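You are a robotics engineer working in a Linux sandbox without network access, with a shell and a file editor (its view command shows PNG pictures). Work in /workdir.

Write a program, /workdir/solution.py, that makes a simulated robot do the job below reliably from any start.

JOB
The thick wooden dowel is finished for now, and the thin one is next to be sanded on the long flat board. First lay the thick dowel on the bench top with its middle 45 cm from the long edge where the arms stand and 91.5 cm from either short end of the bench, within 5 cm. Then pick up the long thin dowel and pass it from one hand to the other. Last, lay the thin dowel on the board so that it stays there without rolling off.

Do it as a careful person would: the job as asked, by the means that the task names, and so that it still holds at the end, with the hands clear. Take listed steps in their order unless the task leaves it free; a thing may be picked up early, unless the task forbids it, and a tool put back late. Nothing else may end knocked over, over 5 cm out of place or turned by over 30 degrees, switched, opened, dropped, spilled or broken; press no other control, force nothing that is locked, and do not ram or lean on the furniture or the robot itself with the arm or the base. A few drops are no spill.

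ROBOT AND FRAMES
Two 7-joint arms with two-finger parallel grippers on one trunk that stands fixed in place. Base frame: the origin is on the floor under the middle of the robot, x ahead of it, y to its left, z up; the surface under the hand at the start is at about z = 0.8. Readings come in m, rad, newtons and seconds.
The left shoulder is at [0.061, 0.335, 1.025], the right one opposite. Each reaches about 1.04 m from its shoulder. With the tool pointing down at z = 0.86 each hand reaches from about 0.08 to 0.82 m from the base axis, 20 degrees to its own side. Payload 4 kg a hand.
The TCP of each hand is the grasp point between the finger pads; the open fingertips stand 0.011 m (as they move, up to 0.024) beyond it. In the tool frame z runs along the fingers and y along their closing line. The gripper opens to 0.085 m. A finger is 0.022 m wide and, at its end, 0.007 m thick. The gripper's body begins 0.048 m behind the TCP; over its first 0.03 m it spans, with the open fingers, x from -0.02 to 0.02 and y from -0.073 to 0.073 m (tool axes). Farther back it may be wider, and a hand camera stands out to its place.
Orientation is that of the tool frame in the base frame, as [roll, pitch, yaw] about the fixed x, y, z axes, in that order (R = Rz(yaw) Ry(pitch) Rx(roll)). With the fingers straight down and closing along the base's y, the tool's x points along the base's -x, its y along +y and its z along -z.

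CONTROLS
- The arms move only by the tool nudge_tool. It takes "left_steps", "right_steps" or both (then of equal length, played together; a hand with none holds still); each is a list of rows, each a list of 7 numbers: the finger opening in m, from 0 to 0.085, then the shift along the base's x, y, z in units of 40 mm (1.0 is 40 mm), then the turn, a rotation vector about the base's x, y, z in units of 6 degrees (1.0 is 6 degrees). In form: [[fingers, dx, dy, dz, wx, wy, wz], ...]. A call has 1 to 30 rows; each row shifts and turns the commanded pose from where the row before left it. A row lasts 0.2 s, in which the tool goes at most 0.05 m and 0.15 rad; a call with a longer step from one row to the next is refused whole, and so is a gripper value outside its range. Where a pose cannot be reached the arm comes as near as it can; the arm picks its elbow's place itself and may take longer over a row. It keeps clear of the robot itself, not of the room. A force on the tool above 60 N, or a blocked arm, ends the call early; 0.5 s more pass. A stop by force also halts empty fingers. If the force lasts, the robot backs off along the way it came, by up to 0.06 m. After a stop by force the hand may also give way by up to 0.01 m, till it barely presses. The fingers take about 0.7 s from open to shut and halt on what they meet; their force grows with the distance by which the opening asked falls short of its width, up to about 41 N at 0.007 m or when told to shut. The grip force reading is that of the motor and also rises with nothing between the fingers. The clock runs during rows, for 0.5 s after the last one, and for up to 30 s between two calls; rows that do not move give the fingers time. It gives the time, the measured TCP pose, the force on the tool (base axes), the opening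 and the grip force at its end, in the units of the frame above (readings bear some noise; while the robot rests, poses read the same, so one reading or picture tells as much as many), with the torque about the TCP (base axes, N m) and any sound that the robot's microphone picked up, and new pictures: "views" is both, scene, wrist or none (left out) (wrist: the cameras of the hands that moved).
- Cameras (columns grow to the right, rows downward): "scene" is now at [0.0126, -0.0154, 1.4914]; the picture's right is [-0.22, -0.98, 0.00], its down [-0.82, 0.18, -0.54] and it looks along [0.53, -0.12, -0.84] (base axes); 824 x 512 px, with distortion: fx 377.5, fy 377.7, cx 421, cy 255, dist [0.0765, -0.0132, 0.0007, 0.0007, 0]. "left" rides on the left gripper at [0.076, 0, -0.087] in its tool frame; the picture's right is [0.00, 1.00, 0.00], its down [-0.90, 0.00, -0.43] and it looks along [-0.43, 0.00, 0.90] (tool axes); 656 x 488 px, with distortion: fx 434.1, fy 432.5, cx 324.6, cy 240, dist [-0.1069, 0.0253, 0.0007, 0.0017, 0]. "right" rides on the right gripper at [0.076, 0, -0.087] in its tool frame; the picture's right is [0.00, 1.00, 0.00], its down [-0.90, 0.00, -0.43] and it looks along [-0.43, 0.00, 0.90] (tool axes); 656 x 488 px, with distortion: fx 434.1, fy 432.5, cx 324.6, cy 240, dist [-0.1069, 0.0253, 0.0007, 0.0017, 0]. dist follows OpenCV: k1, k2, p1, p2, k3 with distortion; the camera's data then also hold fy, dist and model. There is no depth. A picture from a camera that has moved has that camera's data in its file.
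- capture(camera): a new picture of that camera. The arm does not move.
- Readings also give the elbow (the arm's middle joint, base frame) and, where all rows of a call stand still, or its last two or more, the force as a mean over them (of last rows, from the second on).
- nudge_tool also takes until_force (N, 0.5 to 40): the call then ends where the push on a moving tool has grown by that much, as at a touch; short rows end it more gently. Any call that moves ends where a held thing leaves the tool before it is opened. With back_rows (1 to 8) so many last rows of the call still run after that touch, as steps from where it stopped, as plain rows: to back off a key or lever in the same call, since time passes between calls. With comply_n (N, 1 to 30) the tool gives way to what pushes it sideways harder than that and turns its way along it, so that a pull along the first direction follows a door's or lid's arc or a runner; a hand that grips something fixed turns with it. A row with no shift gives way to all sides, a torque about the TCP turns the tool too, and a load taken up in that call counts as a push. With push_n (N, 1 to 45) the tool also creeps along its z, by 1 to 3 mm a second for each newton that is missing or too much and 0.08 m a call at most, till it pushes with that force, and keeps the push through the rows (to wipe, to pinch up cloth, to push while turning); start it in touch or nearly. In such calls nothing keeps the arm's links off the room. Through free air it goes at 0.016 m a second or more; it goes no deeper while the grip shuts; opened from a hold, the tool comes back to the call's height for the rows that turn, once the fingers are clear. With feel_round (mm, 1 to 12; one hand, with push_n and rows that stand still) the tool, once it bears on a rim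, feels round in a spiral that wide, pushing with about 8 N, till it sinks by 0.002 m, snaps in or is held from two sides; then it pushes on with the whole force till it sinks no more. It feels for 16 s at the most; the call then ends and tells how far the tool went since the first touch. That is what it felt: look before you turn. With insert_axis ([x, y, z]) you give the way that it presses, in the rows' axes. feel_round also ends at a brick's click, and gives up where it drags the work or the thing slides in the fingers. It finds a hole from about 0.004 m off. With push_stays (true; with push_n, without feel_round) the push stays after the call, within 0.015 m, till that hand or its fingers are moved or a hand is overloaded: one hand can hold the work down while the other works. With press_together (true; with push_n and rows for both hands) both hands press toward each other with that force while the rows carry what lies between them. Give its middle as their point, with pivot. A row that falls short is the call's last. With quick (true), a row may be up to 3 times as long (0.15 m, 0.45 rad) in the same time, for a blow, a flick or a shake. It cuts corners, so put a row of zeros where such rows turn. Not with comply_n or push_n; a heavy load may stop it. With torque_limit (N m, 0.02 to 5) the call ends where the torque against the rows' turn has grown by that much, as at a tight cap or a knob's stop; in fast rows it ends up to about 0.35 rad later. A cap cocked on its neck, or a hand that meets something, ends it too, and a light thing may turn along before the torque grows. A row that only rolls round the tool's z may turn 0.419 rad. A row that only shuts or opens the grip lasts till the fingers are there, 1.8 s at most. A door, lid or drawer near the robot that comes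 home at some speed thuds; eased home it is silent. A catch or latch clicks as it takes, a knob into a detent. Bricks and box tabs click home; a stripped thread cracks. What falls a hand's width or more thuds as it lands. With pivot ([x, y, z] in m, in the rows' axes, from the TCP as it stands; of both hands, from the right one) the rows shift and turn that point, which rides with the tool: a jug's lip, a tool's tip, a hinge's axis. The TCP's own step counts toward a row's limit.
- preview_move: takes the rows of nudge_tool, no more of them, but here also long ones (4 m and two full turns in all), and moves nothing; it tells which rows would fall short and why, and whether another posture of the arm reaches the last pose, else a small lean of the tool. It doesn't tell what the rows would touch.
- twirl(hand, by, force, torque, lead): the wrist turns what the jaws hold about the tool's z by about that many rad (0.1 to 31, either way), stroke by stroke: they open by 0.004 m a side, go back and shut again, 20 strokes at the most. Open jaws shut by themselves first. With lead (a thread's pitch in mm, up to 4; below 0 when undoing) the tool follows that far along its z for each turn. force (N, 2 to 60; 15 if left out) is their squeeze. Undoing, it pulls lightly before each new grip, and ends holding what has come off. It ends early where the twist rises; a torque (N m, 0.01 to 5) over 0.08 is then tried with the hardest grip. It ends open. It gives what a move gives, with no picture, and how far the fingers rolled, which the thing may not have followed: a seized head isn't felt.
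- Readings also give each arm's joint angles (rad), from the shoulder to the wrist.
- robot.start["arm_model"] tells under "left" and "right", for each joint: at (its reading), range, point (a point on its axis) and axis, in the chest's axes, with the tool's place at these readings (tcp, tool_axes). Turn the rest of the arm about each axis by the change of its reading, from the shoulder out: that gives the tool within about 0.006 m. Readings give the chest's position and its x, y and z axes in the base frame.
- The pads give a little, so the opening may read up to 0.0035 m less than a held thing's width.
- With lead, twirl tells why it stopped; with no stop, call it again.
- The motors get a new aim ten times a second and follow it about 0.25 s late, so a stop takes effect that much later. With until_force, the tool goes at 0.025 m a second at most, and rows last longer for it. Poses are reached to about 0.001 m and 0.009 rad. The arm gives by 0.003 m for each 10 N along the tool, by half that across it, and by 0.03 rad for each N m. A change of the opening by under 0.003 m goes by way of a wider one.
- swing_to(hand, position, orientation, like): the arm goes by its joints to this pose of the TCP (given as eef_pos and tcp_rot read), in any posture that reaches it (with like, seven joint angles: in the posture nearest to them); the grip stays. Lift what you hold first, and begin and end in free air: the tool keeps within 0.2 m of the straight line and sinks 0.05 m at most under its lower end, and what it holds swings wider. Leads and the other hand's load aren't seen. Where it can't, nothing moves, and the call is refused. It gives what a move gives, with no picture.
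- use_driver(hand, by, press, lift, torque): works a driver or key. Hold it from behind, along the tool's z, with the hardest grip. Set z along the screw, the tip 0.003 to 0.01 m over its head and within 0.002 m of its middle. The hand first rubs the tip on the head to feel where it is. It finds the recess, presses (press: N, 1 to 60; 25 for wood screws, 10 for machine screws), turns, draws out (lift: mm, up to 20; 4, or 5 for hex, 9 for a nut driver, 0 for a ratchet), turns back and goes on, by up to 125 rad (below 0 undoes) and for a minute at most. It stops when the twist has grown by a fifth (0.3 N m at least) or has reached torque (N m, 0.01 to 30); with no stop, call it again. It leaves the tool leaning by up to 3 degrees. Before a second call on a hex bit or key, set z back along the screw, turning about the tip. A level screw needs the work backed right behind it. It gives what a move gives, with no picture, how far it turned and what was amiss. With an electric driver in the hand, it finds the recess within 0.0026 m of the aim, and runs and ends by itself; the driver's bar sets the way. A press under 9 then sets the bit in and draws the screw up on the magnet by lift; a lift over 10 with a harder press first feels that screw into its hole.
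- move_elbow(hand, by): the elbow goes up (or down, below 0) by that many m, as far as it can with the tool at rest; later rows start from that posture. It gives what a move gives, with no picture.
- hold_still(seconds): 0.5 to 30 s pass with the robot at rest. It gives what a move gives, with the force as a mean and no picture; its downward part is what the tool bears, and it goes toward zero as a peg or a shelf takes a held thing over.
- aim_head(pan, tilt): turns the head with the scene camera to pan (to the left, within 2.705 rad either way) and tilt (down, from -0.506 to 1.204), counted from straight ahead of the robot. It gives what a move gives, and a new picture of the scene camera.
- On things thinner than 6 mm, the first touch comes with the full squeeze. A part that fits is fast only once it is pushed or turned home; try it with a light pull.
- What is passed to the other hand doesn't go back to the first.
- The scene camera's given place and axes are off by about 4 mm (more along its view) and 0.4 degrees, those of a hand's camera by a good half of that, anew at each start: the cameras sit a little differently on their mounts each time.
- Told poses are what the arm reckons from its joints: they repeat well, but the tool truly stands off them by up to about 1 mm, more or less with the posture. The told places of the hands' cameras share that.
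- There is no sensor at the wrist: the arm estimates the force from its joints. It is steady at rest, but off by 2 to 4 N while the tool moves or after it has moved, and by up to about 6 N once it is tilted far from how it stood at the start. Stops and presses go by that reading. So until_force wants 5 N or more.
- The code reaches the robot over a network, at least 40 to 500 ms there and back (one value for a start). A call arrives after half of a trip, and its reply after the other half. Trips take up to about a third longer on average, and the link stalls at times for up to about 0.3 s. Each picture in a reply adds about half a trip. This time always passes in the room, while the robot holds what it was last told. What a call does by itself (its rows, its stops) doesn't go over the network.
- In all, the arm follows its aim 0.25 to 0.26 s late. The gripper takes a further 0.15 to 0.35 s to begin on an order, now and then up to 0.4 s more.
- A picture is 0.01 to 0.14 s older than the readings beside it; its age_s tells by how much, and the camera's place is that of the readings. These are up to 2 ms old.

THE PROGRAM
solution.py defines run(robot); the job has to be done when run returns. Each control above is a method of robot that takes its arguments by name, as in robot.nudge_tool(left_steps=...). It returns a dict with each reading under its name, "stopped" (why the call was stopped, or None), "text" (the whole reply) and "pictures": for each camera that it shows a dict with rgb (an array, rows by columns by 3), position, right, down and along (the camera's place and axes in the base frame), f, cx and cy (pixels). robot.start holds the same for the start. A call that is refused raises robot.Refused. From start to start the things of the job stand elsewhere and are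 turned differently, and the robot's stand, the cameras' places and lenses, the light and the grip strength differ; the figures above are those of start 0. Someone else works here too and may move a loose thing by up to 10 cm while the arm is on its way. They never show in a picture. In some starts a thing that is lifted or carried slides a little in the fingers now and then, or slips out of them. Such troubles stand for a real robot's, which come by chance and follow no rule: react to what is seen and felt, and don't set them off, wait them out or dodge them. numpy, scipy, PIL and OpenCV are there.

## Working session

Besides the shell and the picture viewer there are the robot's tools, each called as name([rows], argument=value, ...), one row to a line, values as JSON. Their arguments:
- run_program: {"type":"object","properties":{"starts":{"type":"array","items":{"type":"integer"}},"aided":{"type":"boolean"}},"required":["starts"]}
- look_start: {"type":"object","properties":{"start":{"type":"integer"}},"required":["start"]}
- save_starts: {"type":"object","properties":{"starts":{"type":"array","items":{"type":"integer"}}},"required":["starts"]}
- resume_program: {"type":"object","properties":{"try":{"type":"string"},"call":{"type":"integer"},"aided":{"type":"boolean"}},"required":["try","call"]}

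Start 0 reads:
time: 0.0
left_eef_pos: [0.4332, 0.154, 1.0741]
left_tcp_rot: [3.142, -0.002, -3.14]
left_contact_force: [0.0, 0.0, 0.0]
left_moment: [0.0, 0.0, 0.0]
left_width: 0.0852
left_gripper_force: 0.1
left_joint angles: [0.143, 0.274, -0.396, 1.471, 0.105, 1.419, 2.599]
left_elbow: [0.1708, 0.32, 1.4309]
right_eef_pos: [0.4637, -0.2841, 1.0266]
right_tcp_rot: [-3.141, 0.003, -3.14]
right_contact_force: [0.0, 0.0, 0.0]
right_moment: [0.0, 0.0, 0.0]
right_width: 0.0852
right_gripper_force: 0.1
right_joint angles: [-0.73, 0.674, -1.477, 1.6, 0.675, 1.487, 2.356]
right_elbow: [0.2448, -0.51, 1.3579]
chest position: [0.0, 0.0001, 1.0245]
chest axes: [[1.0, 0.0004, 0.0], [-0.0004, 1.0, 0.0], [0.0, 0.0, 1.0]]
head pan, tilt: [-0.222, 1.002]
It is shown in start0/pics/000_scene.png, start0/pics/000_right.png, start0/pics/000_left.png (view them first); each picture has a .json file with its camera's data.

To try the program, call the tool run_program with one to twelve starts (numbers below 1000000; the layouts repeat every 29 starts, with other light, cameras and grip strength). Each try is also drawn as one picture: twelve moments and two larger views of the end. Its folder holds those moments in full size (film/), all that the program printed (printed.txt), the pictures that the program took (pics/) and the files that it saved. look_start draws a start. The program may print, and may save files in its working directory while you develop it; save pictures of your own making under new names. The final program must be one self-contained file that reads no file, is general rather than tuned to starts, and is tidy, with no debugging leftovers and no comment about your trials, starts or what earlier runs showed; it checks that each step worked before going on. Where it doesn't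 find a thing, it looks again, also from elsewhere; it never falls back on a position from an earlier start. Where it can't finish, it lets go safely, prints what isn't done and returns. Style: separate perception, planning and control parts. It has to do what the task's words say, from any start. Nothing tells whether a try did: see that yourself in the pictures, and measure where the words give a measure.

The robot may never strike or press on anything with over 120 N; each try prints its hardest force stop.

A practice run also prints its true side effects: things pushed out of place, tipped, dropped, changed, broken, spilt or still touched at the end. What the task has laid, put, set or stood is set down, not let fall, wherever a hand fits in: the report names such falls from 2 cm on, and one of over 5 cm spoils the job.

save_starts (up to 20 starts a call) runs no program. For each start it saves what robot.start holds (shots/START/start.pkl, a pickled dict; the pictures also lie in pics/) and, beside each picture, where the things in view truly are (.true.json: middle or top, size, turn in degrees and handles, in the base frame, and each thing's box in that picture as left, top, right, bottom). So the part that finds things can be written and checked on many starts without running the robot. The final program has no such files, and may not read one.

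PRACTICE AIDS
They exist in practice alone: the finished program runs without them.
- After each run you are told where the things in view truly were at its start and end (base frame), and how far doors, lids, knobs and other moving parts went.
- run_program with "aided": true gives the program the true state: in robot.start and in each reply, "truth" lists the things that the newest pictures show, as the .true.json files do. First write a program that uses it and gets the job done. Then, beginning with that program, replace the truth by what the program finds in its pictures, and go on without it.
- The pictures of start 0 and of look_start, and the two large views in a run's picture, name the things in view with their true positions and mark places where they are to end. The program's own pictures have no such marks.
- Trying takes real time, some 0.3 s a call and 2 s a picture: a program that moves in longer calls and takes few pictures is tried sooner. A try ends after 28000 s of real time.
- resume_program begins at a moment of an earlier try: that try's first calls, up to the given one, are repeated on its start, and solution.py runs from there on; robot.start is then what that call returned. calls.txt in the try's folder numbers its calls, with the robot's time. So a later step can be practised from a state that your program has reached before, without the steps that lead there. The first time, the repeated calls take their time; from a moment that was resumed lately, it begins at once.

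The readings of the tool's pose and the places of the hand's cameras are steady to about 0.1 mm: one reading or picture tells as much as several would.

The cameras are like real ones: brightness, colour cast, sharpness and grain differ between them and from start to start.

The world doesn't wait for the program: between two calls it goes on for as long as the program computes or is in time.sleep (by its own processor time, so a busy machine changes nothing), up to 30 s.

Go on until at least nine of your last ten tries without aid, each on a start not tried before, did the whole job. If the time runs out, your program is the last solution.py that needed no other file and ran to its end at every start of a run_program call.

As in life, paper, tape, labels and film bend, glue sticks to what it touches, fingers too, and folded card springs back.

```bash
cd /workdir; ls -laR . | head -50; cat start0/pics/*.json; nproc; python3 --version
```

```text
.:
total 16
drwxr-xr-x  4 agent agent 4096 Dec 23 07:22 .
drwxr-xr-x 22 root  root  4096 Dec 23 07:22 ..
drwxr-xr-x  2 agent agent 4096 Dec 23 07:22 pics
drwxr-xr-x  3 agent agent 4096 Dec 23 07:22 start0

./pics:
total 8
drwxr-xr-x 2 agent agent 4096 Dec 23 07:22 .
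drwxr-xr-x 4 agent agent 4096 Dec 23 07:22 ..

./start0:
total 12
drwxr-xr-x 3 agent agent 4096 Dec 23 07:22 .
drwxr-xr-x 4 agent agent 4096 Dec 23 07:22 ..
drwxr-xr-x 2 agent agent 4096 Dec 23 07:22 pics

./start0/pics:
total 1436
drwxr-xr-x 2 agent agent   4096 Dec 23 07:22 .
drwxr-xr-x 3 agent agent   4096 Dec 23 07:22 ..
-rw-r--r-- 1 agent agent    273 Jan  1  1970 000_left.json
-rw-r--r-- 1 agent agent 441789 Jan  1  1970 000_left.png
-rw-r--r-- 1 agent agent    273 Jan  1  1970 000_right.json
-rw-r--r-- 1 agent agent 323649 Jan  1  1970 000_right.png
-rw-r--r-- 1 agent agent    278 Jan  1  1970 000_scene.json
-rw-r--r-- 1 agent agent 677164 Jan  1  1970 000_scene.png
{"position": [0.3568, 0.1544, 1.1618], "right": [-0.0016, 1.0, 0.0012], "down": [0.9027, 0.0009, 0.4302], "along": [0.4302, 0.0018, -0.9027], "f": 434.1, "cx": 324.6, "cy": 240.0, "fy": 432.5, "dist": [-0.1069, 0.0253, 0.0007, 0.0017, 0], "model": "radial", "age_s": 0.107}{"position": [0.3876, -0.284, 1.1129], "right": [-0.0011, 1.0, 0.0016], "down": [0.9007, 0.0003, 0.4344], "along": [0.4344, 0.0019, -0.9007], "f": 434.1, "cx": 324.6, "cy": 240.0, "fy": 432.5, "dist": [-0.1069, 0.0253, 0.0007, 0.0017, 0], "model": "radial", "age_s": 0.117}{"position": [0.0126, -0.0154, 1.4914], "right": [-0.2189, -0.9757, 0.0], "down": [-0.8216, 0.1843, -0.5394], "along": [0.5263, -0.1181, -0.8421], "f": 377.5, "cx": 421.0, "cy": 255.0, "fy": 377.7, "dist": [0.0765, -0.0132, 0.0007, 0.0007, 0], "model": "radial", "age_s": 0.122}2
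Python 3.13.15
```

View /workdir/start0/pics/000_scene.png

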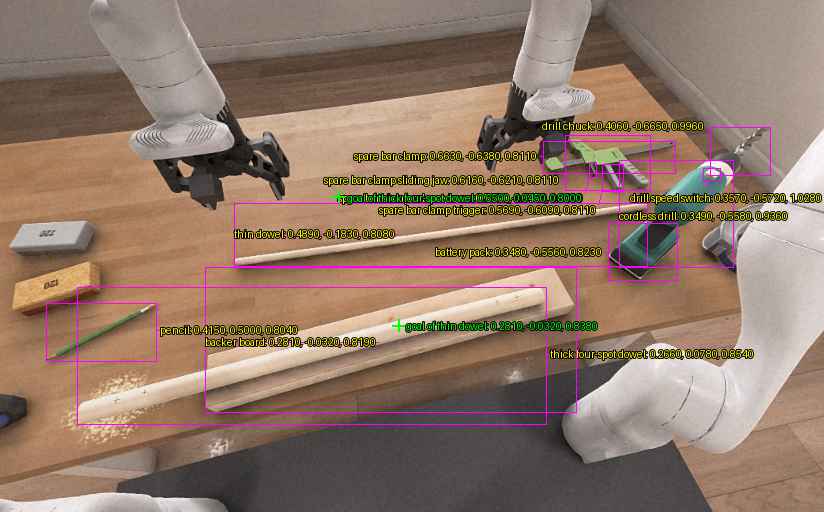

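View /workdir/start0/pics/000_right.png

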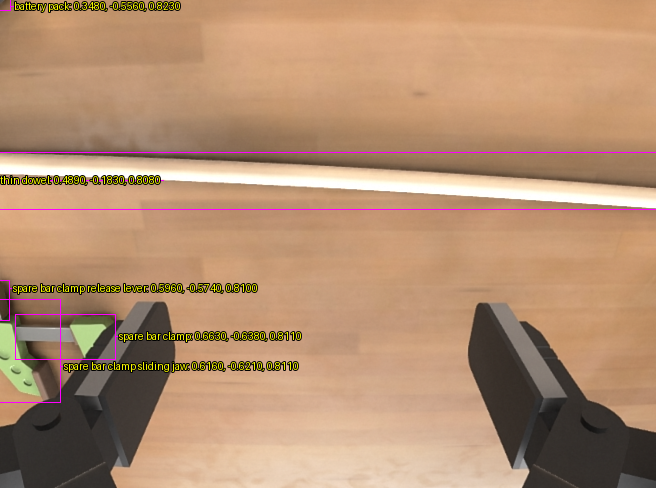

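View /workdir/start0/pics/000_left.png

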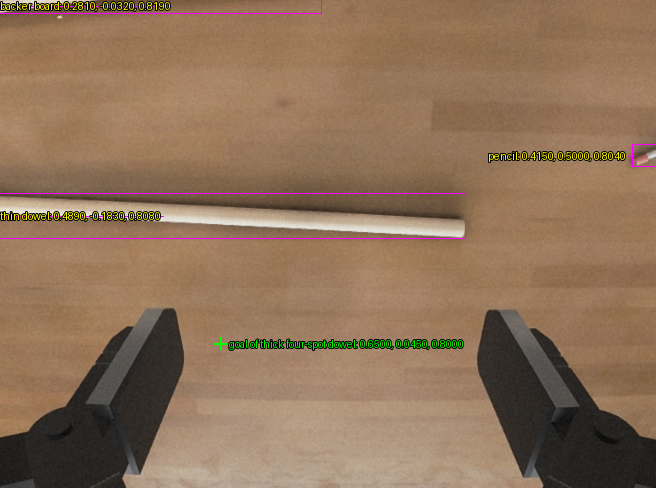

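save_starts(starts=[0,1,2,3,4,5,6,7,8,9,10,11,12,13,14,15,16,17,18,19])

```text
shots/0: start.pkl, pics/000_scene.true.json, pics/000_right.true.json, pics/000_left.true.json
shots/1: start.pkl, pics/000_scene.true.json, pics/000_right.true.json, pics/000_left.true.json
shots/2: start.pkl, pics/000_scene.true.json, pics/000_right.true.json, pics/000_left.true.json
shots/3: start.pkl, pics/000_scene.true.json, pics/000_right.true.json, pics/000_left.true.json
shots/4: start.pkl, pics/000_scene.true.json, pics/000_right.true.json, pics/000_left.true.json
shots/5: start.pkl, pics/000_scene.true.json, pics/000_right.true.json, pics/000_left.true.json
shots/6: start.pkl, pics/000_scene.true.json, pics/000_right.true.json, pics/000_left.true.json
shots/7: start.pkl, pics/000_scene.true.json, pics/000_right.true.json, pics/000_left.true.json
shots/8: start.pkl, pics/000_scene.true.json, pics/000_right.true.json, pics/000_left.true.json
shots/9: start.pkl, pics/000_scene.true.json, pics/000_right.true.json, pics/000_left.true.json
shots/10: start.pkl, pics/000_scene.true.json, pics/000_right.true.json, pics/000_left.true.json
shots/11: start.pkl, pics/000_scene.true.json, pics/000_right.true.json, pics/000_left.true.json
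shots/12: start.pkl, pics/000_scene.true.json, pics/000_right.true.json, pics/000_left.true.json
shots/13: start.pkl, pics/000_scene.true.json, pics/000_right.true.json, pics/000_left.true.json
shots/14: start.pkl, pics/000_scene.true.json, pics/000_right.true.json, pics/000_left.true.json
shots/15: start.pkl, pics/000_scene.true.json, pics/000_right.true.json, pics/000_left.true.json
shots/16: start.pkl, pics/000_scene.true.json, pics/000_right.true.json, pics/000_left.true.json
shots/17: start.pkl, pics/000_scene.true.json, pics/000_right.true.json, pics/000_left.true.json
shots/18: start.pkl, pics/000_scene.true.json, pics/000_right.true.json, pics/000_left.true.json
shots/19: start.pkl, pics/000_scene.true.json, pics/000_right.true.json, pics/000_left.true.json
```

```bash
cd /workdir; ls -R shots/0; cat shots/0/pics/000_scene.true.json; python3 -c "
import pickle
s=pickle.load(open('shots/0/start.pkl','rb'))
for k,v in s.items():
    if k=='pictures':
        for c,p in v.items(): print(c,{a:(b if a!='rgb' else b.shape) for a,b in p.items()})
    else: print(k,repr(v))
"
```

```text
shots/0:
pics
start.pkl

shots/0/pics:
000_left.json
000_left.png
000_left.true.json
000_right.json
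000_right.png
000_right.true.json
000_scene.json
000_scene.png
000_scene.true.json
{"time_s": 0.0, "things": [{"name": "thick four-spot dowel", "centre": [0.266, 0.078, 0.854], "size": [0.762, 0.032, 0.032], "yaw": 92.0, "tilt": 0, "foot_top_z": [0.838, 0.87], "box": [77, 287, 546, 424]}, {"name": "bench top", "top": [0.49, 0.045, 0.8], "size": [1.76, 0.52], "yaw": 90.0}, {"name": "thin dowel", "centre": [0.489, -0.183, 0.808], "size": [0.914, 0.016, 0.016], "yaw": -93.0, "tilt": 0, "foot_top_z": [0.8, 0.816], "box": [234, 203, 647, 266]}, {"name": "backer board top", "top": [0.281, -0.032, 0.838], "size": [0.66, 0.088], "yaw": 93.0}, {"name": "cordless drill", "centre": [0.349, -0.558, 0.936], "size": [0.14, 0.066, 0.179], "yaw": -62.0, "tilt": 180, "foot_top_z": [0.846, 1.025], "handles": [[0.34, -0.541, 0.912]], "box": [619, 160, 733, 267]}, {"name": "drill speed switch", "centre": [0.357, -0.572, 1.028], "handles": [[0.357, -0.572, 1.032]], "moves": "slides", "axis": [-0.47, 0.88, 0.0], "now": 0.0, "shut_open": [0.0, 0.014], "box": [703, 168, 720, 180]}, {"name": "backer board", "centre": [0.281, -0.032, 0.819], "size": [0.66, 0.089, 0.038], "yaw": 93.0, "tilt": 0, "foot_top_z": [0.8, 0.838], "box": [205, 267, 576, 412]}, {"name": "battery pack", "centre": [0.348, -0.556, 0.823], "size": [0.108, 0.072, 0.046], "yaw": -62.0, "tilt": 180, "foot_top_z": [0.8, 0.846], "box": [608, 223, 677, 280]}, {"name": "spare bar clamp release lever", "centre": [0.596, -0.574, 0.81], "handles": [[0.585, -0.57, 0.81]], "moves": "turns", "axis": [0.0, 0.01, 1.0], "pivot": [0.61, -0.578, 0.81], "now": -0.0, "shut_open": [0.0, 22.0], "box": [589, 163, 596, 177]}, {"name": "drill chuck", "centre": [0.406, -0.665, 0.996], "moves": "turns", "axis": [0.47, -0.88, 0.0], "pivot": [0.393, -0.639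, 0.996], "now": 0.0, "shut_open": [0.0, 360.0], "box": [710, 127, 770, 175]}, {"name": "spare bar clamp", "centre": [0.663, -0.638, 0.811], "size": [0.02, 0.1, 0.333], "yaw": -80.0, "tilt": 91, "foot_top_z": [0.799, 0.823], "box": [543, 141, 675, 173]}, {"name": "spare bar clamp trigger", "centre": [0.569, -0.609, 0.811], "handles": [[0.548, -0.602, 0.811]], "moves": "turns", "axis": [0.0, 0.01, 1.0], "pivot": [0.606, -0.612, 0.811], "now": -0.0, "shut_open": [0.0, 24.0], "box": [602, 164, 623, 191]}, {"name": "spare bar clamp sliding jaw", "centre": [0.616, -0.621, 0.811], "handles": [[0.555, -0.659, 0.811]], "moves": "slides", "axis": [0.0, -1.0, 0.01], "now": 0.035, "shut_open": [0.0, 0.155], "box": [565, 135, 650, 190]}, {"name": "pencil", "centre": [0.415, 0.5, 0.804], "size": [0.172, 0.008, 0.008], "yaw": 114.0, "tilt": 0, "foot_top_z": [0.8, 0.808], "box": [46, 303, 156, 361]}]}stopped None
text 'time: 0.0\nleft_eef_pos: [0.4332, 0.154, 1.0741]\nleft_tcp_rot: [3.142, -0.002, -3.14]\nleft_contact_force: [0.0, 0.0, 0.0]\nleft_moment: [0.0, 0.0, 0.0]\nleft_width: 0.0852\nleft_gripper_force: 0.1\nleft_joint angles: [0.143, 0.274, -0.396, 1.471, 0.105, 1.419, 2.599]\nleft_elbow: [0.1708, 0.32, 1.4309]\nright_eef_pos: [0.4637, -0.2841, 1.0266]\nright_tcp_rot: [-3.141, 0.003, -3.14]\nright_contact_force: [0.0, 0.0, 0.0]\nright_moment: [0.0, 0.0, 0.0]\nright_width: 0.0852\nright_gripper_force: 0.1\nright_joint angles: [-0.73, 0.674, -1.477, 1.6, 0.675, 1.487, 2.356]\nright_elbow: [0.2448, -0.51, 1.3579]\nchest position: [0.0, 0.0001, 1.0245]\nchest axes: [[1.0, 0.0004, 0.0], [-0.0004, 1.0, 0.0], [0.0, 0.0, 1.0]]\nhead pan, tilt: [-0.222, 1.002]'
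time 0.0
left_eef_pos [0.4332, 0.154, 1.0741]
left_tcp_rot [3.142, -0.002, -3.14]
left_contact_force [0.0, 0.0, 0.0]
left_moment [0.0, 0.0, 0.0]
left_width 0.0852
left_gripper_force 0.1
left_joint angles [0.143, 0.274, -0.396, 1.471, 0.105, 1.419, 2.599]
left_elbow [0.1708, 0.32, 1.4309]
right_eef_pos [0.4637, -0.2841, 1.0266]
right_tcp_rot [-3.141, 0.003, -3.14]
right_contact_force [0.0, 0.0, 0.0]
right_moment [0.0, 0.0, 0.0]
right_width 0.0852
right_gripper_force 0.1
right_joint angles [-0.73, 0.674, -1.477, 1.6, 0.675, 1.487, 2.356]
right_elbow [0.2448, -0.51, 1.3579]
chest position [0.0, 0.0001, 1.0245]
chest axes [[1.0, 0.0004, 0.0], [-0.0004, 1.0, 0.0], [0.0, 0.0, 1.0]]
head pan, tilt [-0.222, 1.002]
scene {'position': array([ 0.0126, -0.0154,  1.4914]), 'right': array([-0.2189, -0.9757,  0.    ]), 'down': array([-0.8216,  0.1843, -0.5394]), 'along': array([ 0.5263, -0.1181, -0.8421]), 'f': 377.5, 'cx': 421.0, 'cy': 255.0, 'fy': 377.7, 'dist': array([ 0.0765, -0.0132,  0.0007,  0.0007,  0.    ]), 'model': 'radial', 'age_s': 0.122, 'rgb': (512, 824, 3)}
right {'position': array([ 0.3876, -0.284 ,  1.1129]), 'right': array([-0.0011,  1.    ,  0.0016]), 'down': array([9.007e-01, 3.000e-04, 4.344e-01]), 'along': array([ 0.4344,  0.0019, -0.9007]), 'f': 434.1, 'cx': 324.6, 'cy': 240.0, 'fy': 432.5, 'dist': array([-0.1069,  0.0253,  0.0007,  0.0017,  0.    ]), 'model': 'radial', 'age_s': 0.117, 'rgb': (488, 656, 3)}
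left {'position': array([0.3568, 0.1544, 1.1618]), 'right': array([-0.0016,  1.    ,  0.0012]), 'down': array([9.027e-01, 9.000e-04, 4.302e-01]), 'along': array([ 0.4302,  0.0018, -0.9027]), 'f': 434.1, 'cx': 324.6, 'cy': 240.0, 'fy': 432.5, 'dist': array([-0.1069,  0.0253,  0.0007,  0.0017,  0.    ]), 'model': 'radial', 'age_s': 0.107, 'rgb': (488, 656, 3)}
arm_model {'left': {'at': [0.14347, 0.27332, -0.39636, 1.47096, 0.10559, 1.41983, 2.5981], 'range': [[-3.05433, 3.05433], [-2.19911, 2.19911], [-3.05433, 3.05433], [0.03491, 2.53073], [-3.05433, 3.05433], [-2.04204, 2.04204], [-3.05433, 3.05433]], 'point': [[0.06, 0.33, -0.1284], [0.0608, 0.3353, 0.0], [0.1179, 0.3335, 0.2026], [0.1709, 0.3199, 0.4058], [0.3442, 0.208, 0.3748], [0.4337, 0.1538, 0.3587], [0.4334, 0.1538, 0.1913]], 'axis': [[0.0, 0.0, -1.0], [0.1429, 0.9897, 0.0], [0.2672, -0.0386, 0.9629], [0.4998, 0.8598, -0.1042], [0.8464, -0.5104, -0.1518], [0.5164, 0.8564, -0.0001], [-0.0013, 0.0007, -1.0]], 'slides': [False, False, False, False, False, False, False], 'tcp': [0.4332, 0.1539, 0.0492], 'tool_axes': [[-1.0, -0.0009, 0.0013], [-0.0009, 1.0, 0.0007], [-0.0013, 0.0007, -1.0]]}, 'right': {'at': [-0.73007, 0.6737, -1.4769, 1.59959, 0.67492, 1.48667, 2.35672], 'range': [[-3.05433, 3.05433], [-2.19911, 2.19911], [-3.05433, 3.05433], [0.03491, 2.53073], [-3.05433, 3.05433], [-2.04204, 2.04204], [-3.05433, 3.05433]], 'point': [[0.06, -0.33, -0.1284], [0.0564, -0.334, 0.0], [0.15, -0.4263, 0.1644], [0.2445, -0.5101, 0.3328], [0.3881, -0.3595, 0.3199], [0.4626, -0.2847, 0.3113], [0.4631, -0.2845, 0.1438]], 'axis': [[0.0, 0.0, 1.0], [0.667, 0.7451, 0.0], [-0.4649, 0.4161, -0.7815], [-0.5172, 0.5888, 0.6212], [-0.7049, -0.7047, 0.081], [-0.7071, 0.7071, -0.0021], [-0.0037, -0.0007, 1.0]], 'slides': [False, False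, False, False, False, False, False], 'tcp': [0.4637, -0.2844, 0.0018], 'tool_axes': [[-1.0, -0.0005, -0.0037], [-0.0005, 1.0, 0.0007], [0.0037, 0.0007, -1.0]]}}
```

save_starts(starts=[20,21,22,23,24,25,26,27,28])

```text
shots/20: start.pkl, pics/000_scene.true.json, pics/000_right.true.json, pics/000_left.true.json
shots/21: start.pkl, pics/000_scene.true.json, pics/000_right.true.json, pics/000_left.true.json
shots/22: start.pkl, pics/000_scene.true.json, pics/000_right.true.json, pics/000_left.true.json
shots/23: start.pkl, pics/000_scene.true.json, pics/000_right.true.json, pics/000_left.true.json
shots/24: start.pkl, pics/000_scene.true.json, pics/000_right.true.json, pics/000_left.true.json
shots/25: start.pkl, pics/000_scene.true.json, pics/000_right.true.json, pics/000_left.true.json
shots/26: start.pkl, pics/000_scene.true.json, pics/000_right.true.json, pics/000_left.true.json
shots/27: start.pkl, pics/000_scene.true.json, pics/000_right.true.json, pics/000_left.true.json
shots/28: start.pkl, pics/000_scene.true.json, pics/000_right.true.json, pics/000_left.true.json
```

```bash
cd /workdir; cat > summ.py <<'E'
import pickle,json,glob,numpy as np
for i in range(29):
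    s=pickle.load(open(f'shots/{i}/start.pkl','rb'))
    T={}
    for c in ['scene','left','right']:
        for t in json.load(open(f'shots/{i}/pics/000_{c}.true.json'))['things']: T[t['name']]=t
    print('==',i,'L',s['left_eef_pos'],'R',s['right_eef_pos'],'head',s['head pan, tilt'],'cam',s['pictures']['scene']['position'], 'chest',s['chest position'], s['pictures']['scene']['f'])
    for n,t in T.items():
        if 'moves' in t: continue
        print('   ',n,t.get('centre',t.get('top')),t['size'],t['yaw'],t.get('tilt'))
E
python3 summ.py
```

```text
== 0 L [0.4332, 0.154, 1.0741] R [0.4637, -0.2841, 1.0266] head [-0.222, 1.002] cam [ 0.0126 -0.0154  1.4914] chest [0.0, 0.0001, 1.0245] 377.5
    thick four-spot dowel [0.266, 0.078, 0.854] [0.762, 0.032, 0.032] 92.0 0
    bench top [0.49, 0.045, 0.8] [1.76, 0.52] 90.0 None
    thin dowel [0.489, -0.183, 0.808] [0.914, 0.016, 0.016] -93.0 0
    backer board top [0.281, -0.032, 0.838] [0.66, 0.088] 93.0 None
    cordless drill [0.349, -0.558, 0.936] [0.14, 0.066, 0.179] -62.0 180
    backer board [0.281, -0.032, 0.819] [0.66, 0.089, 0.038] 93.0 0
    battery pack [0.348, -0.556, 0.823] [0.108, 0.072, 0.046] -62.0 180
    spare bar clamp [0.663, -0.638, 0.811] [0.02, 0.1, 0.333] -80.0 91
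    pencil [0.415, 0.5, 0.804] [0.172, 0.008, 0.008] 114.0 0
== 1 L [0.5014, 0.2102, 1.0463] R [0.4326, -0.1547, 1.0884] head [-0.248, 1.157] cam [ 0.0018 -0.0146  1.4814] chest [-0.0001, 0.0001, 1.0249] 336.5
    thick four-spot dowel [0.316, 0.078, 0.854] [0.762, 0.032, 0.032] 92.0 0
    bench top [0.54, 0.045, 0.8] [1.76, 0.52] 90.0 None
    thin dowel [0.51, -0.082, 0.808] [0.914, 0.016, 0.016] -91.0 0
    backer board top [0.331, -0.032, 0.838] [0.66, 0.088] 93.0 None
    backer board [0.331, -0.032, 0.819] [0.66, 0.089, 0.038] 93.0 0
    pencil [0.465, 0.5, 0.804] [0.172, 0.008, 0.008] 114.0 0
    cordless drill [0.399, -0.558, 0.936] [0.14, 0.066, 0.179] -62.0 180
    coarse sanding block [0.57, 0.59, 0.816] [0.12, 0.064, 0.032] 102.0 0
== 2 L [0.517, 0.1668, 1.0238] R [0.4624, -0.2866, 1.0595] head [-0.024, 1.082] cam [ 0.009  -0.0016  1.4861] chest [0.0, -0.0001, 1.0248] 285.3
    thick four-spot dowel [0.216, 0.028, 0.854] [0.762, 0.032, 0.032] 92.0 0
    bench top [0.44, -0.005, 0.8] [1.76, 0.52] 90.0 None
    thin dowel [0.423, -0.195, 0.808] [0.914, 0.016, 0.016] -86.0 0
    backer board top [0.231, -0.082, 0.838] [0.66, 0.088] 93.0 None
    cordless drill [0.299, -0.608, 0.936] [0.14, 0.066, 0.179] -62.0 180
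    pencil [0.365, 0.45, 0.804] [0.172, 0.008, 0.008] 114.0 0
    backer board [0.231, -0.082, 0.819] [0.66, 0.089, 0.038] 93.0 0
    spare bar clamp [0.613, -0.688, 0.811] [0.02, 0.1, 0.333] -80.0 91
    battery pack [0.298, -0.606, 0.823] [0.108, 0.072, 0.046] -62.0 180
    coarse sanding block [0.47, 0.54, 0.816] [0.12, 0.064, 0.032] 102.0 0
== 3 L [0.476, 0.263, 0.9988] R [0.4398, -0.1346, 1.0483] head [-0.183, 1.201] cam [-6.0000e-04 -1.0300e-02  1.4788e+00] chest [0.0, 0.0001, 1.0247] 324.7
    thick four-spot dowel [0.216, 0.128, 0.854] [0.762, 0.032, 0.032] 92.0 0
    bench top [0.44, 0.095, 0.8] [1.76, 0.52] 90.0 None
    thin dowel [0.45, -0.005, 0.808] [0.914, 0.016, 0.016] 85.0 0
    backer board top [0.231, 0.018, 0.838] [0.66, 0.088] 93.0 None
    backer board [0.231, 0.018, 0.819] [0.66, 0.089, 0.038] 93.0 0
    pencil [0.365, 0.55, 0.804] [0.172, 0.008, 0.008] 114.0 0
    cordless drill [0.299, -0.508, 0.936] [0.14, 0.066, 0.179] -62.0 180
    coarse sanding block [0.47, 0.64, 0.816] [0.12, 0.064, 0.032] 102.0 0
== 4 L [0.4392, 0.1368, 1.0737] R [0.478, -0.2591, 1.0062] head [-0.236, 1.103] cam [ 0.0057 -0.0148  1.4847] chest [-0.0001, 0.0001, 1.0248] 404.8
    thick four-spot dowel [0.266, 0.078, 0.854] [0.762, 0.032, 0.032] 92.0 0
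    bench top [0.49, 0.045, 0.8] [1.76, 0.52] 90.0 None
    thin dowel [0.489, -0.179, 0.808] [0.914, 0.016, 0.016] -91.0 0
    backer board top [0.281, -0.032, 0.838] [0.66, 0.088] 93.0 None
    cordless drill [0.349, -0.558, 0.936] [0.14, 0.066, 0.179] -62.0 180
    backer board [0.281, -0.032, 0.819] [0.66, 0.089, 0.038] 93.0 0
    battery pack [0.348, -0.556, 0.823] [0.108, 0.072, 0.046] -62.0 180
    spare bar clamp [0.663, -0.638, 0.811] [0.02, 0.1, 0.333] -80.0 91
    pencil [0.415, 0.5, 0.804] [0.172, 0.008, 0.008] 114.0 0
== 5 L [0.4947, 0.2246, 1.005] R [0.4914, -0.2326, 1.0195] head [-0.283, 1.0] cam [ 0.0115 -0.0196  1.4915] chest [0.0001, -0.0001, 1.0249] 314.6
    thick four-spot dowel [0.266, 0.078, 0.854] [0.762, 0.032, 0.032] 92.0 0
    bench top [0.49, 0.045, 0.8] [1.76, 0.52] 90.0 None
    thin dowel [0.484, -0.11, 0.808] [0.914, 0.016, 0.016] -97.0 0
    backer board top [0.281, -0.032, 0.838] [0.66, 0.088] 93.0 None
    pencil [0.415, 0.5, 0.804] [0.172, 0.008, 0.008] 114.0 0
    backer board [0.281, -0.032, 0.819] [0.66, 0.089, 0.038] 93.0 0
    cordless drill [0.349, -0.558, 0.936] [0.14, 0.066, 0.179] -62.0 180
    battery pack [0.348, -0.556, 0.823] [0.108, 0.072, 0.046] -62.0 180
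    coarse sanding block [0.52, 0.59, 0.816] [0.12, 0.064, 0.032] 102.0 0
    spare bar clamp [0.663, -0.638, 0.811] [0.02, 0.1, 0.333] -80.0 91
== 6 L [0.4572, 0.2929, 1.0987] R [0.5196, -0.1584, 1.0116] head [-0.148, 1.101] cam [ 0.0068 -0.0093  1.4847] chest [-0.0001, -0.0, 1.0249] 388.4
    thick four-spot dowel [0.316, 0.128, 0.854] [0.762, 0.032, 0.032] 92.0 0
    bench top [0.54, 0.095, 0.8] [1.76, 0.52] 90.0 None
    thin dowel [0.541, -0.004, 0.808] [0.914, 0.016, 0.016] 92.0 0
    backer board top [0.331, 0.018, 0.838] [0.66, 0.088] 93.0 None
    backer board [0.331, 0.018, 0.819] [0.66, 0.089, 0.038] 93.0 0
    cordless drill [0.399, -0.508, 0.936] [0.14, 0.066, 0.179] -62.0 180
    pencil [0.465, 0.55, 0.804] [0.172, 0.008, 0.008] 114.0 0
    battery pack [0.398, -0.506, 0.823] [0.108, 0.072, 0.046] -62.0 180
    spare bar clamp [0.713, -0.588, 0.811] [0.02, 0.1, 0.333] -80.0 91
== 7 L [0.5277, 0.3451, 1.0134] R [0.5149, -0.1721, 0.9981] head [-0.145, 0.981] cam [ 0.0148 -0.0104  1.493 ] chest [0.0, 0.0001, 1.0247] 372.4
    thick four-spot dowel [0.216, 0.128, 0.854] [0.762, 0.032, 0.032] 92.0 0
    bench top [0.44, 0.095, 0.8] [1.76, 0.52] 90.0 None
    thin dowel [0.456, -0.116, 0.808] [0.914, 0.016, 0.016] -95.0 0
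    backer board top [0.231, 0.018, 0.838] [0.66, 0.088] 93.0 None
    pencil [0.365, 0.55, 0.804] [0.172, 0.008, 0.008] 114.0 0
    coarse sanding block [0.47, 0.64, 0.816] [0.12, 0.064, 0.032] 102.0 0
    backer board [0.231, 0.018, 0.819] [0.66, 0.089, 0.038] 93.0 0
    spare bar clamp [0.613, -0.588, 0.811] [0.02, 0.1, 0.333] -80.0 91
    fine sanding block [0.6, 0.68, 0.816] [0.12, 0.064, 0.032] 82.0 0
    cordless drill [0.299, -0.508, 0.936] [0.14, 0.066, 0.179] -62.0 180
    battery pack [0.298, -0.506, 0.823] [0.108, 0.072, 0.046] -62.0 180
== 8 L [0.5297, 0.1221, 1.012] R [0.4026, -0.2234, 1.1001] head [-0.038, 1.042] cam [ 0.0121 -0.0026  1.4879] chest [-0.0, -0.0, 1.0247] 298.7
    thick four-spot dowel [0.316, 0.028, 0.854] [0.762, 0.032, 0.032] 92.0 0
    bench top [0.54, -0.005, 0.8] [1.76, 0.52] 90.0 None
    thin dowel [0.527, -0.163, 0.808] [0.914, 0.016, 0.016] 95.0 0
    backer board top [0.331, -0.082, 0.838] [0.66, 0.088] 93.0 None
    backer board [0.331, -0.082, 0.819] [0.66, 0.089, 0.038] 93.0 0
    pencil [0.465, 0.45, 0.804] [0.172, 0.008, 0.008] 114.0 0
    cordless drill [0.399, -0.608, 0.936] [0.14, 0.066, 0.179] -62.0 180
== 9 L [0.5191, 0.2595, 1.0078] R [0.4396, -0.1353, 1.084] head [-0.239, 0.997] cam [ 0.0125 -0.0166  1.4918] chest [-0.0001, 0.0002, 1.0248] 371.5
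    thick four-spot dowel [0.316, 0.078, 0.854] [0.762, 0.032, 0.032] 92.0 0
    bench top [0.54, 0.045, 0.8] [1.76, 0.52] 90.0 None
    thin dowel [0.578, -0.074, 0.808] [0.914, 0.016, 0.016] 96.0 0
    backer board top [0.331, -0.032, 0.838] [0.66, 0.088] 93.0 None
    backer board [0.331, -0.032, 0.819] [0.66, 0.089, 0.038] 93.0 0
    pencil [0.465, 0.5, 0.804] [0.172, 0.008, 0.008] 114.0 0
    coarse sanding block [0.57, 0.59, 0.816] [0.12, 0.064, 0.032] 102.0 0
    tape measure [0.34, 0.62, 0.833] [0.072, 0.032, 0.067] 110.0 1
    cordless drill [0.399, -0.558, 0.936] [0.14, 0.066, 0.179] -62.0 180
== 10 L [0.4403, 0.1319, 1.0868] R [0.4983, -0.218, 1.0616] head [-0.237, 1.107] cam [ 0.0054 -0.0148  1.4844] chest [0.0001, -0.0, 1.0248] 302.7
    thick four-spot dowel [0.266, 0.078, 0.854] [0.762, 0.032, 0.032] 92.0 0
    bench top [0.49, 0.045, 0.8] [1.76, 0.52] 90.0 None
    thin dowel [0.469, -0.11, 0.808] [0.914, 0.016, 0.016] 87.0 0
    backer board top [0.281, -0.032, 0.838] [0.66, 0.088] 93.0 None
    backer board [0.281, -0.032, 0.819] [0.66, 0.089, 0.038] 93.0 0
    cordless drill [0.349, -0.558, 0.936] [0.14, 0.066, 0.179] -62.0 180
    battery pack [0.348, -0.556, 0.823] [0.108, 0.072, 0.046] -62.0 180
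    spare bar clamp [0.663, -0.638, 0.811] [0.02, 0.1, 0.333] -80.0 91
== 11 L [0.4087, 0.2101, 1.0814] R [0.5003, -0.2132, 1.0024] head [-0.22, 0.998] cam [ 0.0127 -0.0154  1.4916] chest [0.0002, -0.0001, 1.0248] 320.3
    thick four-spot dowel [0.216, 0.078, 0.854] [0.762, 0.032, 0.032] 92.0 0
    bench top [0.44, 0.045, 0.8] [1.76, 0.52] 90.0 None
    thin dowel [0.449, -0.06, 0.808] [0.914, 0.016, 0.016] -88.0 0
    backer board top [0.231, -0.032, 0.838] [0.66, 0.088] 93.0 None
    backer board [0.231, -0.032, 0.819] [0.66, 0.089, 0.038] 93.0 0
    cordless drill [0.299, -0.558, 0.936] [0.14, 0.066, 0.179] -62.0 180
    pencil [0.365, 0.5, 0.804] [0.172, 0.008, 0.008] 114.0 0
    spare bar clamp [0.613, -0.638, 0.811] [0.02, 0.1, 0.333] -80.0 91
    battery pack [0.298, -0.556, 0.823] [0.108, 0.072, 0.046] -62.0 180
== 12 L [0.5287, 0.1245, 1.0299] R [0.5238, -0.3456, 1.0068] head [-0.276, 1.201] cam [-0.0017 -0.0153  1.4788] chest [0.0, 0.0001, 1.025] 380.4
    thick four-spot dowel [0.216, 0.078, 0.854] [0.762, 0.032, 0.032] 92.0 0
    bench top [0.44, 0.045, 0.8] [1.76, 0.52] 90.0 None
    thin dowel [0.438, -0.219, 0.808] [0.914, 0.016, 0.016] -89.0 0
    backer board top [0.231, -0.032, 0.838] [0.66, 0.088] 93.0 None
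    spare bar clamp [0.613, -0.638, 0.811] [0.02, 0.1, 0.333] -80.0 91
    cordless drill [0.299, -0.558, 0.936] [0.14, 0.066, 0.179] -62.0 180
    battery pack [0.298, -0.556, 0.823] [0.108, 0.072, 0.046] -62.0 180
    backer board [0.231, -0.032, 0.819] [0.66, 0.089, 0.038] 93.0 0
== 13 L [0.4537, 0.0725, 1.0813] R [0.4679, -0.2766, 1.0172] head [-0.017, 1.012] cam [ 1.3500e-02 -1.1000e-03  1.4907e+00] chest [-0.0, 0.0001, 1.0249] 292.8
    thick four-spot dowel [0.266, 0.028, 0.854] [0.762, 0.032, 0.032] 92.0 0
    bench top [0.49, -0.005, 0.8] [1.76, 0.52] 90.0 None
    thin dowel [0.495, -0.237, 0.808] [0.914, 0.016, 0.016] -89.0 0
    backer board top [0.281, -0.082, 0.838] [0.66, 0.088] 93.0 None
    backer board [0.281, -0.082, 0.819] [0.66, 0.089, 0.038] 93.0 0
    cordless drill [0.349, -0.608, 0.936] [0.14, 0.066, 0.179] -62.0 180
    battery pack [0.348, -0.606, 0.823] [0.108, 0.072, 0.046] -62.0 180
    spare bar clamp [0.663, -0.688, 0.811] [0.02, 0.1, 0.333] -80.0 91
== 14 L [0.4328, 0.1579, 1.0757] R [0.5074, -0.1945, 1.0049] head [-0.211, 1.037] cam [ 0.0104 -0.0142  1.489 ] chest [-0.0001, 0.0, 1.025] 376.4
    thick four-spot dowel [0.316, 0.078, 0.854] [0.762, 0.032, 0.032] 92.0 0
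    bench top [0.54, 0.045, 0.8] [1.76, 0.52] 90.0 None
    thin dowel [0.566, -0.126, 0.808] [0.914, 0.016, 0.016] 87.0 0
    backer board top [0.331, -0.032, 0.838] [0.66, 0.088] 93.0 None
    backer board [0.331, -0.032, 0.819] [0.66, 0.089, 0.038] 93.0 0
    cordless drill [0.399, -0.558, 0.936] [0.14, 0.066, 0.179] -62.0 180
    battery pack [0.398, -0.556, 0.823] [0.108, 0.072, 0.046] -62.0 180
    pencil [0.465, 0.5, 0.804] [0.172, 0.008, 0.008] 114.0 0
    spare bar clamp [0.713, -0.638, 0.811] [0.02, 0.1, 0.333] -80.0 91
== 15 L [0.5334, 0.3742, 1.0291] R [0.4498, -0.097, 1.0987] head [-0.195, 1.108] cam [ 0.0058 -0.0122  1.4843] chest [0.0, -0.0, 1.0247] 389.8
    thick four-spot dowel [0.216, 0.128, 0.854] [0.762, 0.032, 0.032] 92.0 0
    bench top [0.44, 0.095, 0.8] [1.76, 0.52] 90.0 None
    thin dowel [0.408, -0.024, 0.808] [0.914, 0.016, 0.016] 88.0 0
    backer board top [0.231, 0.018, 0.838] [0.66, 0.088] 93.0 None
    pencil [0.365, 0.55, 0.804] [0.172, 0.008, 0.008] 114.0 0
    coarse sanding block [0.47, 0.64, 0.816] [0.12, 0.064, 0.032] 102.0 0
    backer board [0.231, 0.018, 0.819] [0.66, 0.089, 0.038] 93.0 0
    fine sanding block [0.6, 0.68, 0.816] [0.12, 0.064, 0.032] 82.0 0
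== 16 L [0.5069, 0.1958, 0.9969] R [0.4188, -0.1904, 1.0704] head [-0.251, 0.927] cam [ 0.0164 -0.0186  1.4969] chest [0.0002, -0.0001, 1.0248] 338.4
    thick four-spot dowel [0.316, 0.078, 0.854] [0.762, 0.032, 0.032] 92.0 0
    bench top [0.54, 0.045, 0.8] [1.76, 0.52] 90.0 None
    thin dowel [0.529, -0.163, 0.808] [0.914, 0.016, 0.016] -89.0 0
    backer board top [0.331, -0.032, 0.838] [0.66, 0.088] 93.0 None
    backer board [0.331, -0.032, 0.819] [0.66, 0.089, 0.038] 93.0 0
    pencil [0.465, 0.5, 0.804] [0.172, 0.008, 0.008] 114.0 0
    cordless drill [0.399, -0.558, 0.936] [0.14, 0.066, 0.179] -62.0 180
    coarse sanding block [0.57, 0.59, 0.816] [0.12, 0.064, 0.032] 102.0 0
    battery pack [0.398, -0.556, 0.823] [0.108, 0.072, 0.046] -62.0 180
== 17 L [0.4822, 0.2509, 1.074] R [0.4801, -0.2561, 1.0522] head [-0.248, 1.201] cam [-1.3000e-03 -1.3800e-02  1.4788e+00] chest [0.0001, -0.0001, 1.0247] 329.3
    thick four-spot dowel [0.216, 0.078, 0.854] [0.762, 0.032, 0.032] 92.0 0
    bench top [0.44, 0.045, 0.8] [1.76, 0.52] 90.0 None
    thin dowel [0.447, -0.092, 0.808] [0.914, 0.016, 0.016] 86.0 0
    backer board top [0.231, -0.032, 0.838] [0.66, 0.088] 93.0 None
    cordless drill [0.299, -0.558, 0.936] [0.14, 0.066, 0.179] -62.0 180
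    pencil [0.365, 0.5, 0.804] [0.172, 0.008, 0.008] 114.0 0
    spare bar clamp [0.613, -0.638, 0.811] [0.02, 0.1, 0.333] -80.0 91
    backer board [0.231, -0.032, 0.819] [0.66, 0.089, 0.038] 93.0 0
    battery pack [0.298, -0.556, 0.823] [0.108, 0.072, 0.046] -62.0 180
    coarse sanding block [0.47, 0.59, 0.816] [0.12, 0.064, 0.032] 102.0 0
== 18 L [0.441, 0.1289, 1.0784] R [0.524, -0.3446, 1.0156] head [-0.042, 1.129] cam [ 0.0056 -0.0026  1.483 ] chest [0.0002, 0.0001, 1.0247] 292.6
    thick four-spot dowel [0.266, 0.028, 0.854] [0.762, 0.032, 0.032] 92.0 0
    bench top [0.49, -0.005, 0.8] [1.76, 0.52] 90.0 None
    thin dowel [0.512, -0.176, 0.808] [0.914, 0.016, 0.016] -88.0 0
    backer board top [0.281, -0.082, 0.838] [0.66, 0.088] 93.0 None
    cordless drill [0.349, -0.608, 0.936] [0.14, 0.066, 0.179] -62.0 180
    spare bar clamp [0.663, -0.688, 0.811] [0.02, 0.1, 0.333] -80.0 91
    battery pack [0.348, -0.606, 0.823] [0.108, 0.072, 0.046] -62.0 180
    backer board [0.281, -0.082, 0.819] [0.66, 0.089, 0.038] 93.0 0
    pencil [0.415, 0.45, 0.804] [0.172, 0.008, 0.008] 114.0 0
== 19 L [0.4995, 0.2131, 1.009] R [0.5111, -0.1838, 1.0051] head [-0.183, 0.867] cam [ 0.0208 -0.0143  1.5014] chest [0.0001, 0.0001, 1.0249] 317.7
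    thick four-spot dowel [0.316, 0.078, 0.854] [0.762, 0.032, 0.032] 92.0 0
    bench top [0.54, 0.045, 0.8] [1.76, 0.52] 90.0 None
    thin dowel [0.558, -0.104, 0.808] [0.914, 0.016, 0.016] 96.0 0
    backer board top [0.331, -0.032, 0.838] [0.66, 0.088] 93.0 None
    backer board [0.331, -0.032, 0.819] [0.66, 0.089, 0.038] 93.0 0
    pencil [0.465, 0.5, 0.804] [0.172, 0.008, 0.008] 114.0 0
    cordless drill [0.399, -0.558, 0.936] [0.14, 0.066, 0.179] -62.0 180
    coarse sanding block [0.57, 0.59, 0.816] [0.12, 0.064, 0.032] 102.0 0
    battery pack [0.398, -0.556, 0.823] [0.108, 0.072, 0.046] -62.0 180
== 20 L [0.5046, 0.2012, 1.0545] R [0.4294, -0.1638, 1.0589] head [-0.293, 1.119] cam [ 0.0036 -0.018   1.4836] chest [-0.0002, 0.0, 1.0248] 400.9
    thick four-spot dowel [0.216, 0.078, 0.854] [0.762, 0.032, 0.032] 92.0 0
    bench top [0.44, 0.045, 0.8] [1.76, 0.52] 90.0 None
    thin dowel [0.458, -0.144, 0.808] [0.914, 0.016, 0.016] 98.0 0
    backer board top [0.231, -0.032, 0.838] [0.66, 0.088] 93.0 None
    backer board [0.231, -0.032, 0.819] [0.66, 0.089, 0.038] 93.0 0
    pencil [0.365, 0.5, 0.804] [0.172, 0.008, 0.008] 114.0 0
    cordless drill [0.299, -0.558, 0.936] [0.14, 0.066, 0.179] -62.0 180
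== 21 L [0.4244, 0.1759, 1.0645] R [0.4461, -0.1105, 1.0807] head [-0.14, 1.03] cam [ 0.0117 -0.0095  1.4895] chest [-0.0001, 0.0, 1.0247] 308.8
    thick four-spot dowel [0.316, 0.128, 0.854] [0.762, 0.032, 0.032] 92.0 0
    bench top [0.54, 0.095, 0.8] [1.76, 0.52] 90.0 None
    thin dowel [0.537, -0.133, 0.808] [0.914, 0.016, 0.016] 87.0 0
    backer board top [0.331, 0.018, 0.838] [0.66, 0.088] 93.0 None
    backer board [0.331, 0.018, 0.819] [0.66, 0.089, 0.038] 93.0 0
    cordless drill [0.399, -0.508, 0.936] [0.14, 0.066, 0.179] -62.0 180
== 22 L [0.4299, 0.1628, 1.0957] R [0.4293, -0.1661, 1.0808] head [-0.227, 1.07] cam [ 0.0081 -0.0148  1.4868] chest [0.0001, 0.0001, 1.0249] 380.7
    thick four-spot dowel [0.266, 0.078, 0.854] [0.762, 0.032, 0.032] 92.0 0
    bench top [0.49, 0.045, 0.8] [1.76, 0.52] 90.0 None
    thin dowel [0.479, -0.065, 0.808] [0.914, 0.016, 0.016] -83.0 0
    backer board top [0.281, -0.032, 0.838] [0.66, 0.088] 93.0 None
    backer board [0.281, -0.032, 0.819] [0.66, 0.089, 0.038] 93.0 0
    cordless drill [0.349, -0.558, 0.936] [0.14, 0.066, 0.179] -62.0 180
    pencil [0.415, 0.5, 0.804] [0.172, 0.008, 0.008] 114.0 0
== 23 L [0.4191, 0.1884, 1.0681] R [0.4334, -0.1537, 1.0805] head [-0.241, 1.197] cam [-1.1000e-03 -1.3500e-02  1.4789e+00] chest [0.0002, 0.0001, 1.0245] 315.6
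    thick four-spot dowel [0.266, 0.078, 0.854] [0.762, 0.032, 0.032] 92.0 0
    bench top [0.49, 0.045, 0.8] [1.76, 0.52] 90.0 None
    thin dowel [0.465, -0.062, 0.808] [0.914, 0.016, 0.016] 88.0 0
    backer board top [0.281, -0.032, 0.838] [0.66, 0.088] 93.0 None
    backer board [0.281, -0.032, 0.819] [0.66, 0.089, 0.038] 93.0 0
    pencil [0.415, 0.5, 0.804] [0.172, 0.008, 0.008] 114.0 0
    cordless drill [0.349, -0.558, 0.936] [0.14, 0.066, 0.179] -62.0 180
== 24 L [0.4416, 0.1281, 1.0558] R [0.4428, -0.3145, 1.0698] head [-0.009, 1.049] cam [ 1.1100e-02 -6.0000e-04  1.4881e+00] chest [-0.0, -0.0002, 1.0251] 287.0
    thick four-spot dowel [0.216, 0.028, 0.854] [0.762, 0.032, 0.032] 92.0 0
    bench top [0.44, -0.005, 0.8] [1.76, 0.52] 90.0 None
    thin dowel [0.438, -0.166, 0.808] [0.914, 0.016, 0.016] -93.0 0
    backer board top [0.231, -0.082, 0.838] [0.66, 0.088] 93.0 None
    cordless drill [0.299, -0.608, 0.936] [0.14, 0.066, 0.179] -62.0 180
    backer board [0.231, -0.082, 0.819] [0.66, 0.089, 0.038] 93.0 0
    battery pack [0.298, -0.606, 0.823] [0.108, 0.072, 0.046] -62.0 180
    pencil [0.365, 0.45, 0.804] [0.172, 0.008, 0.008] 114.0 0
    spare bar clamp [0.613, -0.688, 0.811] [0.02, 0.1, 0.333] -80.0 91
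== 25 L [0.5257, 0.1378, 1.0083] R [0.4736, -0.2666, 1.0767] head [-0.04, 1.049] cam [ 0.011  -0.0028  1.4882] chest [-0.0001, -0.0001, 1.025] 298.4
    thick four-spot dowel [0.316, 0.028, 0.854] [0.762, 0.032, 0.032] 92.0 0
    bench top [0.54, -0.005, 0.8] [1.76, 0.52] 90.0 None
    thin dowel [0.59, -0.155, 0.808] [0.914, 0.016, 0.016] -95.0 0
    backer board top [0.331, -0.082, 0.838] [0.66, 0.088] 93.0 None
    backer board [0.331, -0.082, 0.819] [0.66, 0.089, 0.038] 93.0 0
    cordless drill [0.399, -0.608, 0.936] [0.14, 0.066, 0.179] -62.0 180
    pencil [0.465, 0.45, 0.804] [0.172, 0.008, 0.008] 114.0 0
    battery pack [0.398, -0.606, 0.823] [0.108, 0.072, 0.046] -62.0 180
    coarse sanding block [0.57, 0.54, 0.816] [0.12, 0.064, 0.032] 102.0 0
== 26 L [0.4536, 0.0767, 1.0446] R [0.525, -0.3429, 0.9921] head [-0.037, 1.033] cam [ 0.0121 -0.0024  1.4892] chest [0.0, -0.0002, 1.0249] 299.1
    thick four-spot dowel [0.316, 0.028, 0.854] [0.762, 0.032, 0.032] 92.0 0
    bench top [0.54, -0.005, 0.8] [1.76, 0.52] 90.0 None
    thin dowel [0.57, -0.226, 0.808] [0.914, 0.016, 0.016] 86.0 0
    backer board top [0.331, -0.082, 0.838] [0.66, 0.088] 93.0 None
    cordless drill [0.399, -0.608, 0.936] [0.14, 0.066, 0.179] -62.0 180
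    backer board [0.331, -0.082, 0.819] [0.66, 0.089, 0.038] 93.0 0
    wood chip [0.385, -0.108, 0.801] [0.005, 0.003, 0.001] 100.0 0
    battery pack [0.398, -0.606, 0.823] [0.108, 0.072, 0.046] -62.0 180
    spare bar clamp [0.713, -0.688, 0.811] [0.02, 0.1, 0.333] -80.0 91
    pencil [0.465, 0.45, 0.804] [0.172, 0.008, 0.008] 114.0 0
== 27 L [0.5191, 0.159, 1.0041] R [0.527, -0.3404, 1.0027] head [-0.009, 1.093] cam [ 1.1400e-02 -5.0000e-04  1.4791e+00] chest [0.0, 0.0, 1.0247] 289.9
    thick four-spot dowel [0.216, 0.028, 0.854] [0.762, 0.032, 0.032] 92.0 0
    bench top [0.44, -0.005, 0.8] [1.76, 0.52] 90.0 None
    thin dowel [0.466, -0.12, 0.808] [0.914, 0.016, 0.016] 94.0 0
    backer board top [0.231, -0.082, 0.838] [0.66, 0.088] 93.0 None
    spare bar clamp [0.613, -0.688, 0.811] [0.02, 0.1, 0.333] -80.0 91
    cordless drill [0.299, -0.608, 0.936] [0.14, 0.066, 0.179] -62.0 180
    pencil [0.365, 0.45, 0.804] [0.172, 0.008, 0.008] 114.0 0
    battery pack [0.298, -0.606, 0.823] [0.108, 0.072, 0.046] -62.0 180
    backer board [0.231, -0.082, 0.819] [0.66, 0.089, 0.038] 93.0 0
    coarse sanding block [0.47, 0.54, 0.816] [0.12, 0.064, 0.032] 102.0 0
== 28 L [0.4473, 0.1082, 1.0639] R [0.4943, -0.2269, 1.0095] head [-0.04, 1.007] cam [ 0.0138 -0.0028  1.491 ] chest [-0.0, -0.0, 1.0248] 275.4
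    thick four-spot dowel [0.216, 0.028, 0.854] [0.762, 0.032, 0.032] 92.0 0
    bench top [0.44, -0.005, 0.8] [1.76, 0.52] 90.0 None
    thin dowel [0.423, -0.106, 0.808] [0.914, 0.016, 0.016] -89.0 0
    backer board top [0.231, -0.082, 0.838] [0.66, 0.088] 93.0 None
    backer board [0.231, -0.082, 0.819] [0.66, 0.089, 0.038] 93.0 0
    cordless drill [0.299, -0.608, 0.936] [0.14, 0.066, 0.179] -62.0 180
    pencil [0.365, 0.45, 0.804] [0.172, 0.008, 0.008] 114.0 0
    spare bar clamp [0.613, -0.688, 0.811] [0.02, 0.1, 0.333] -80.0 91
```

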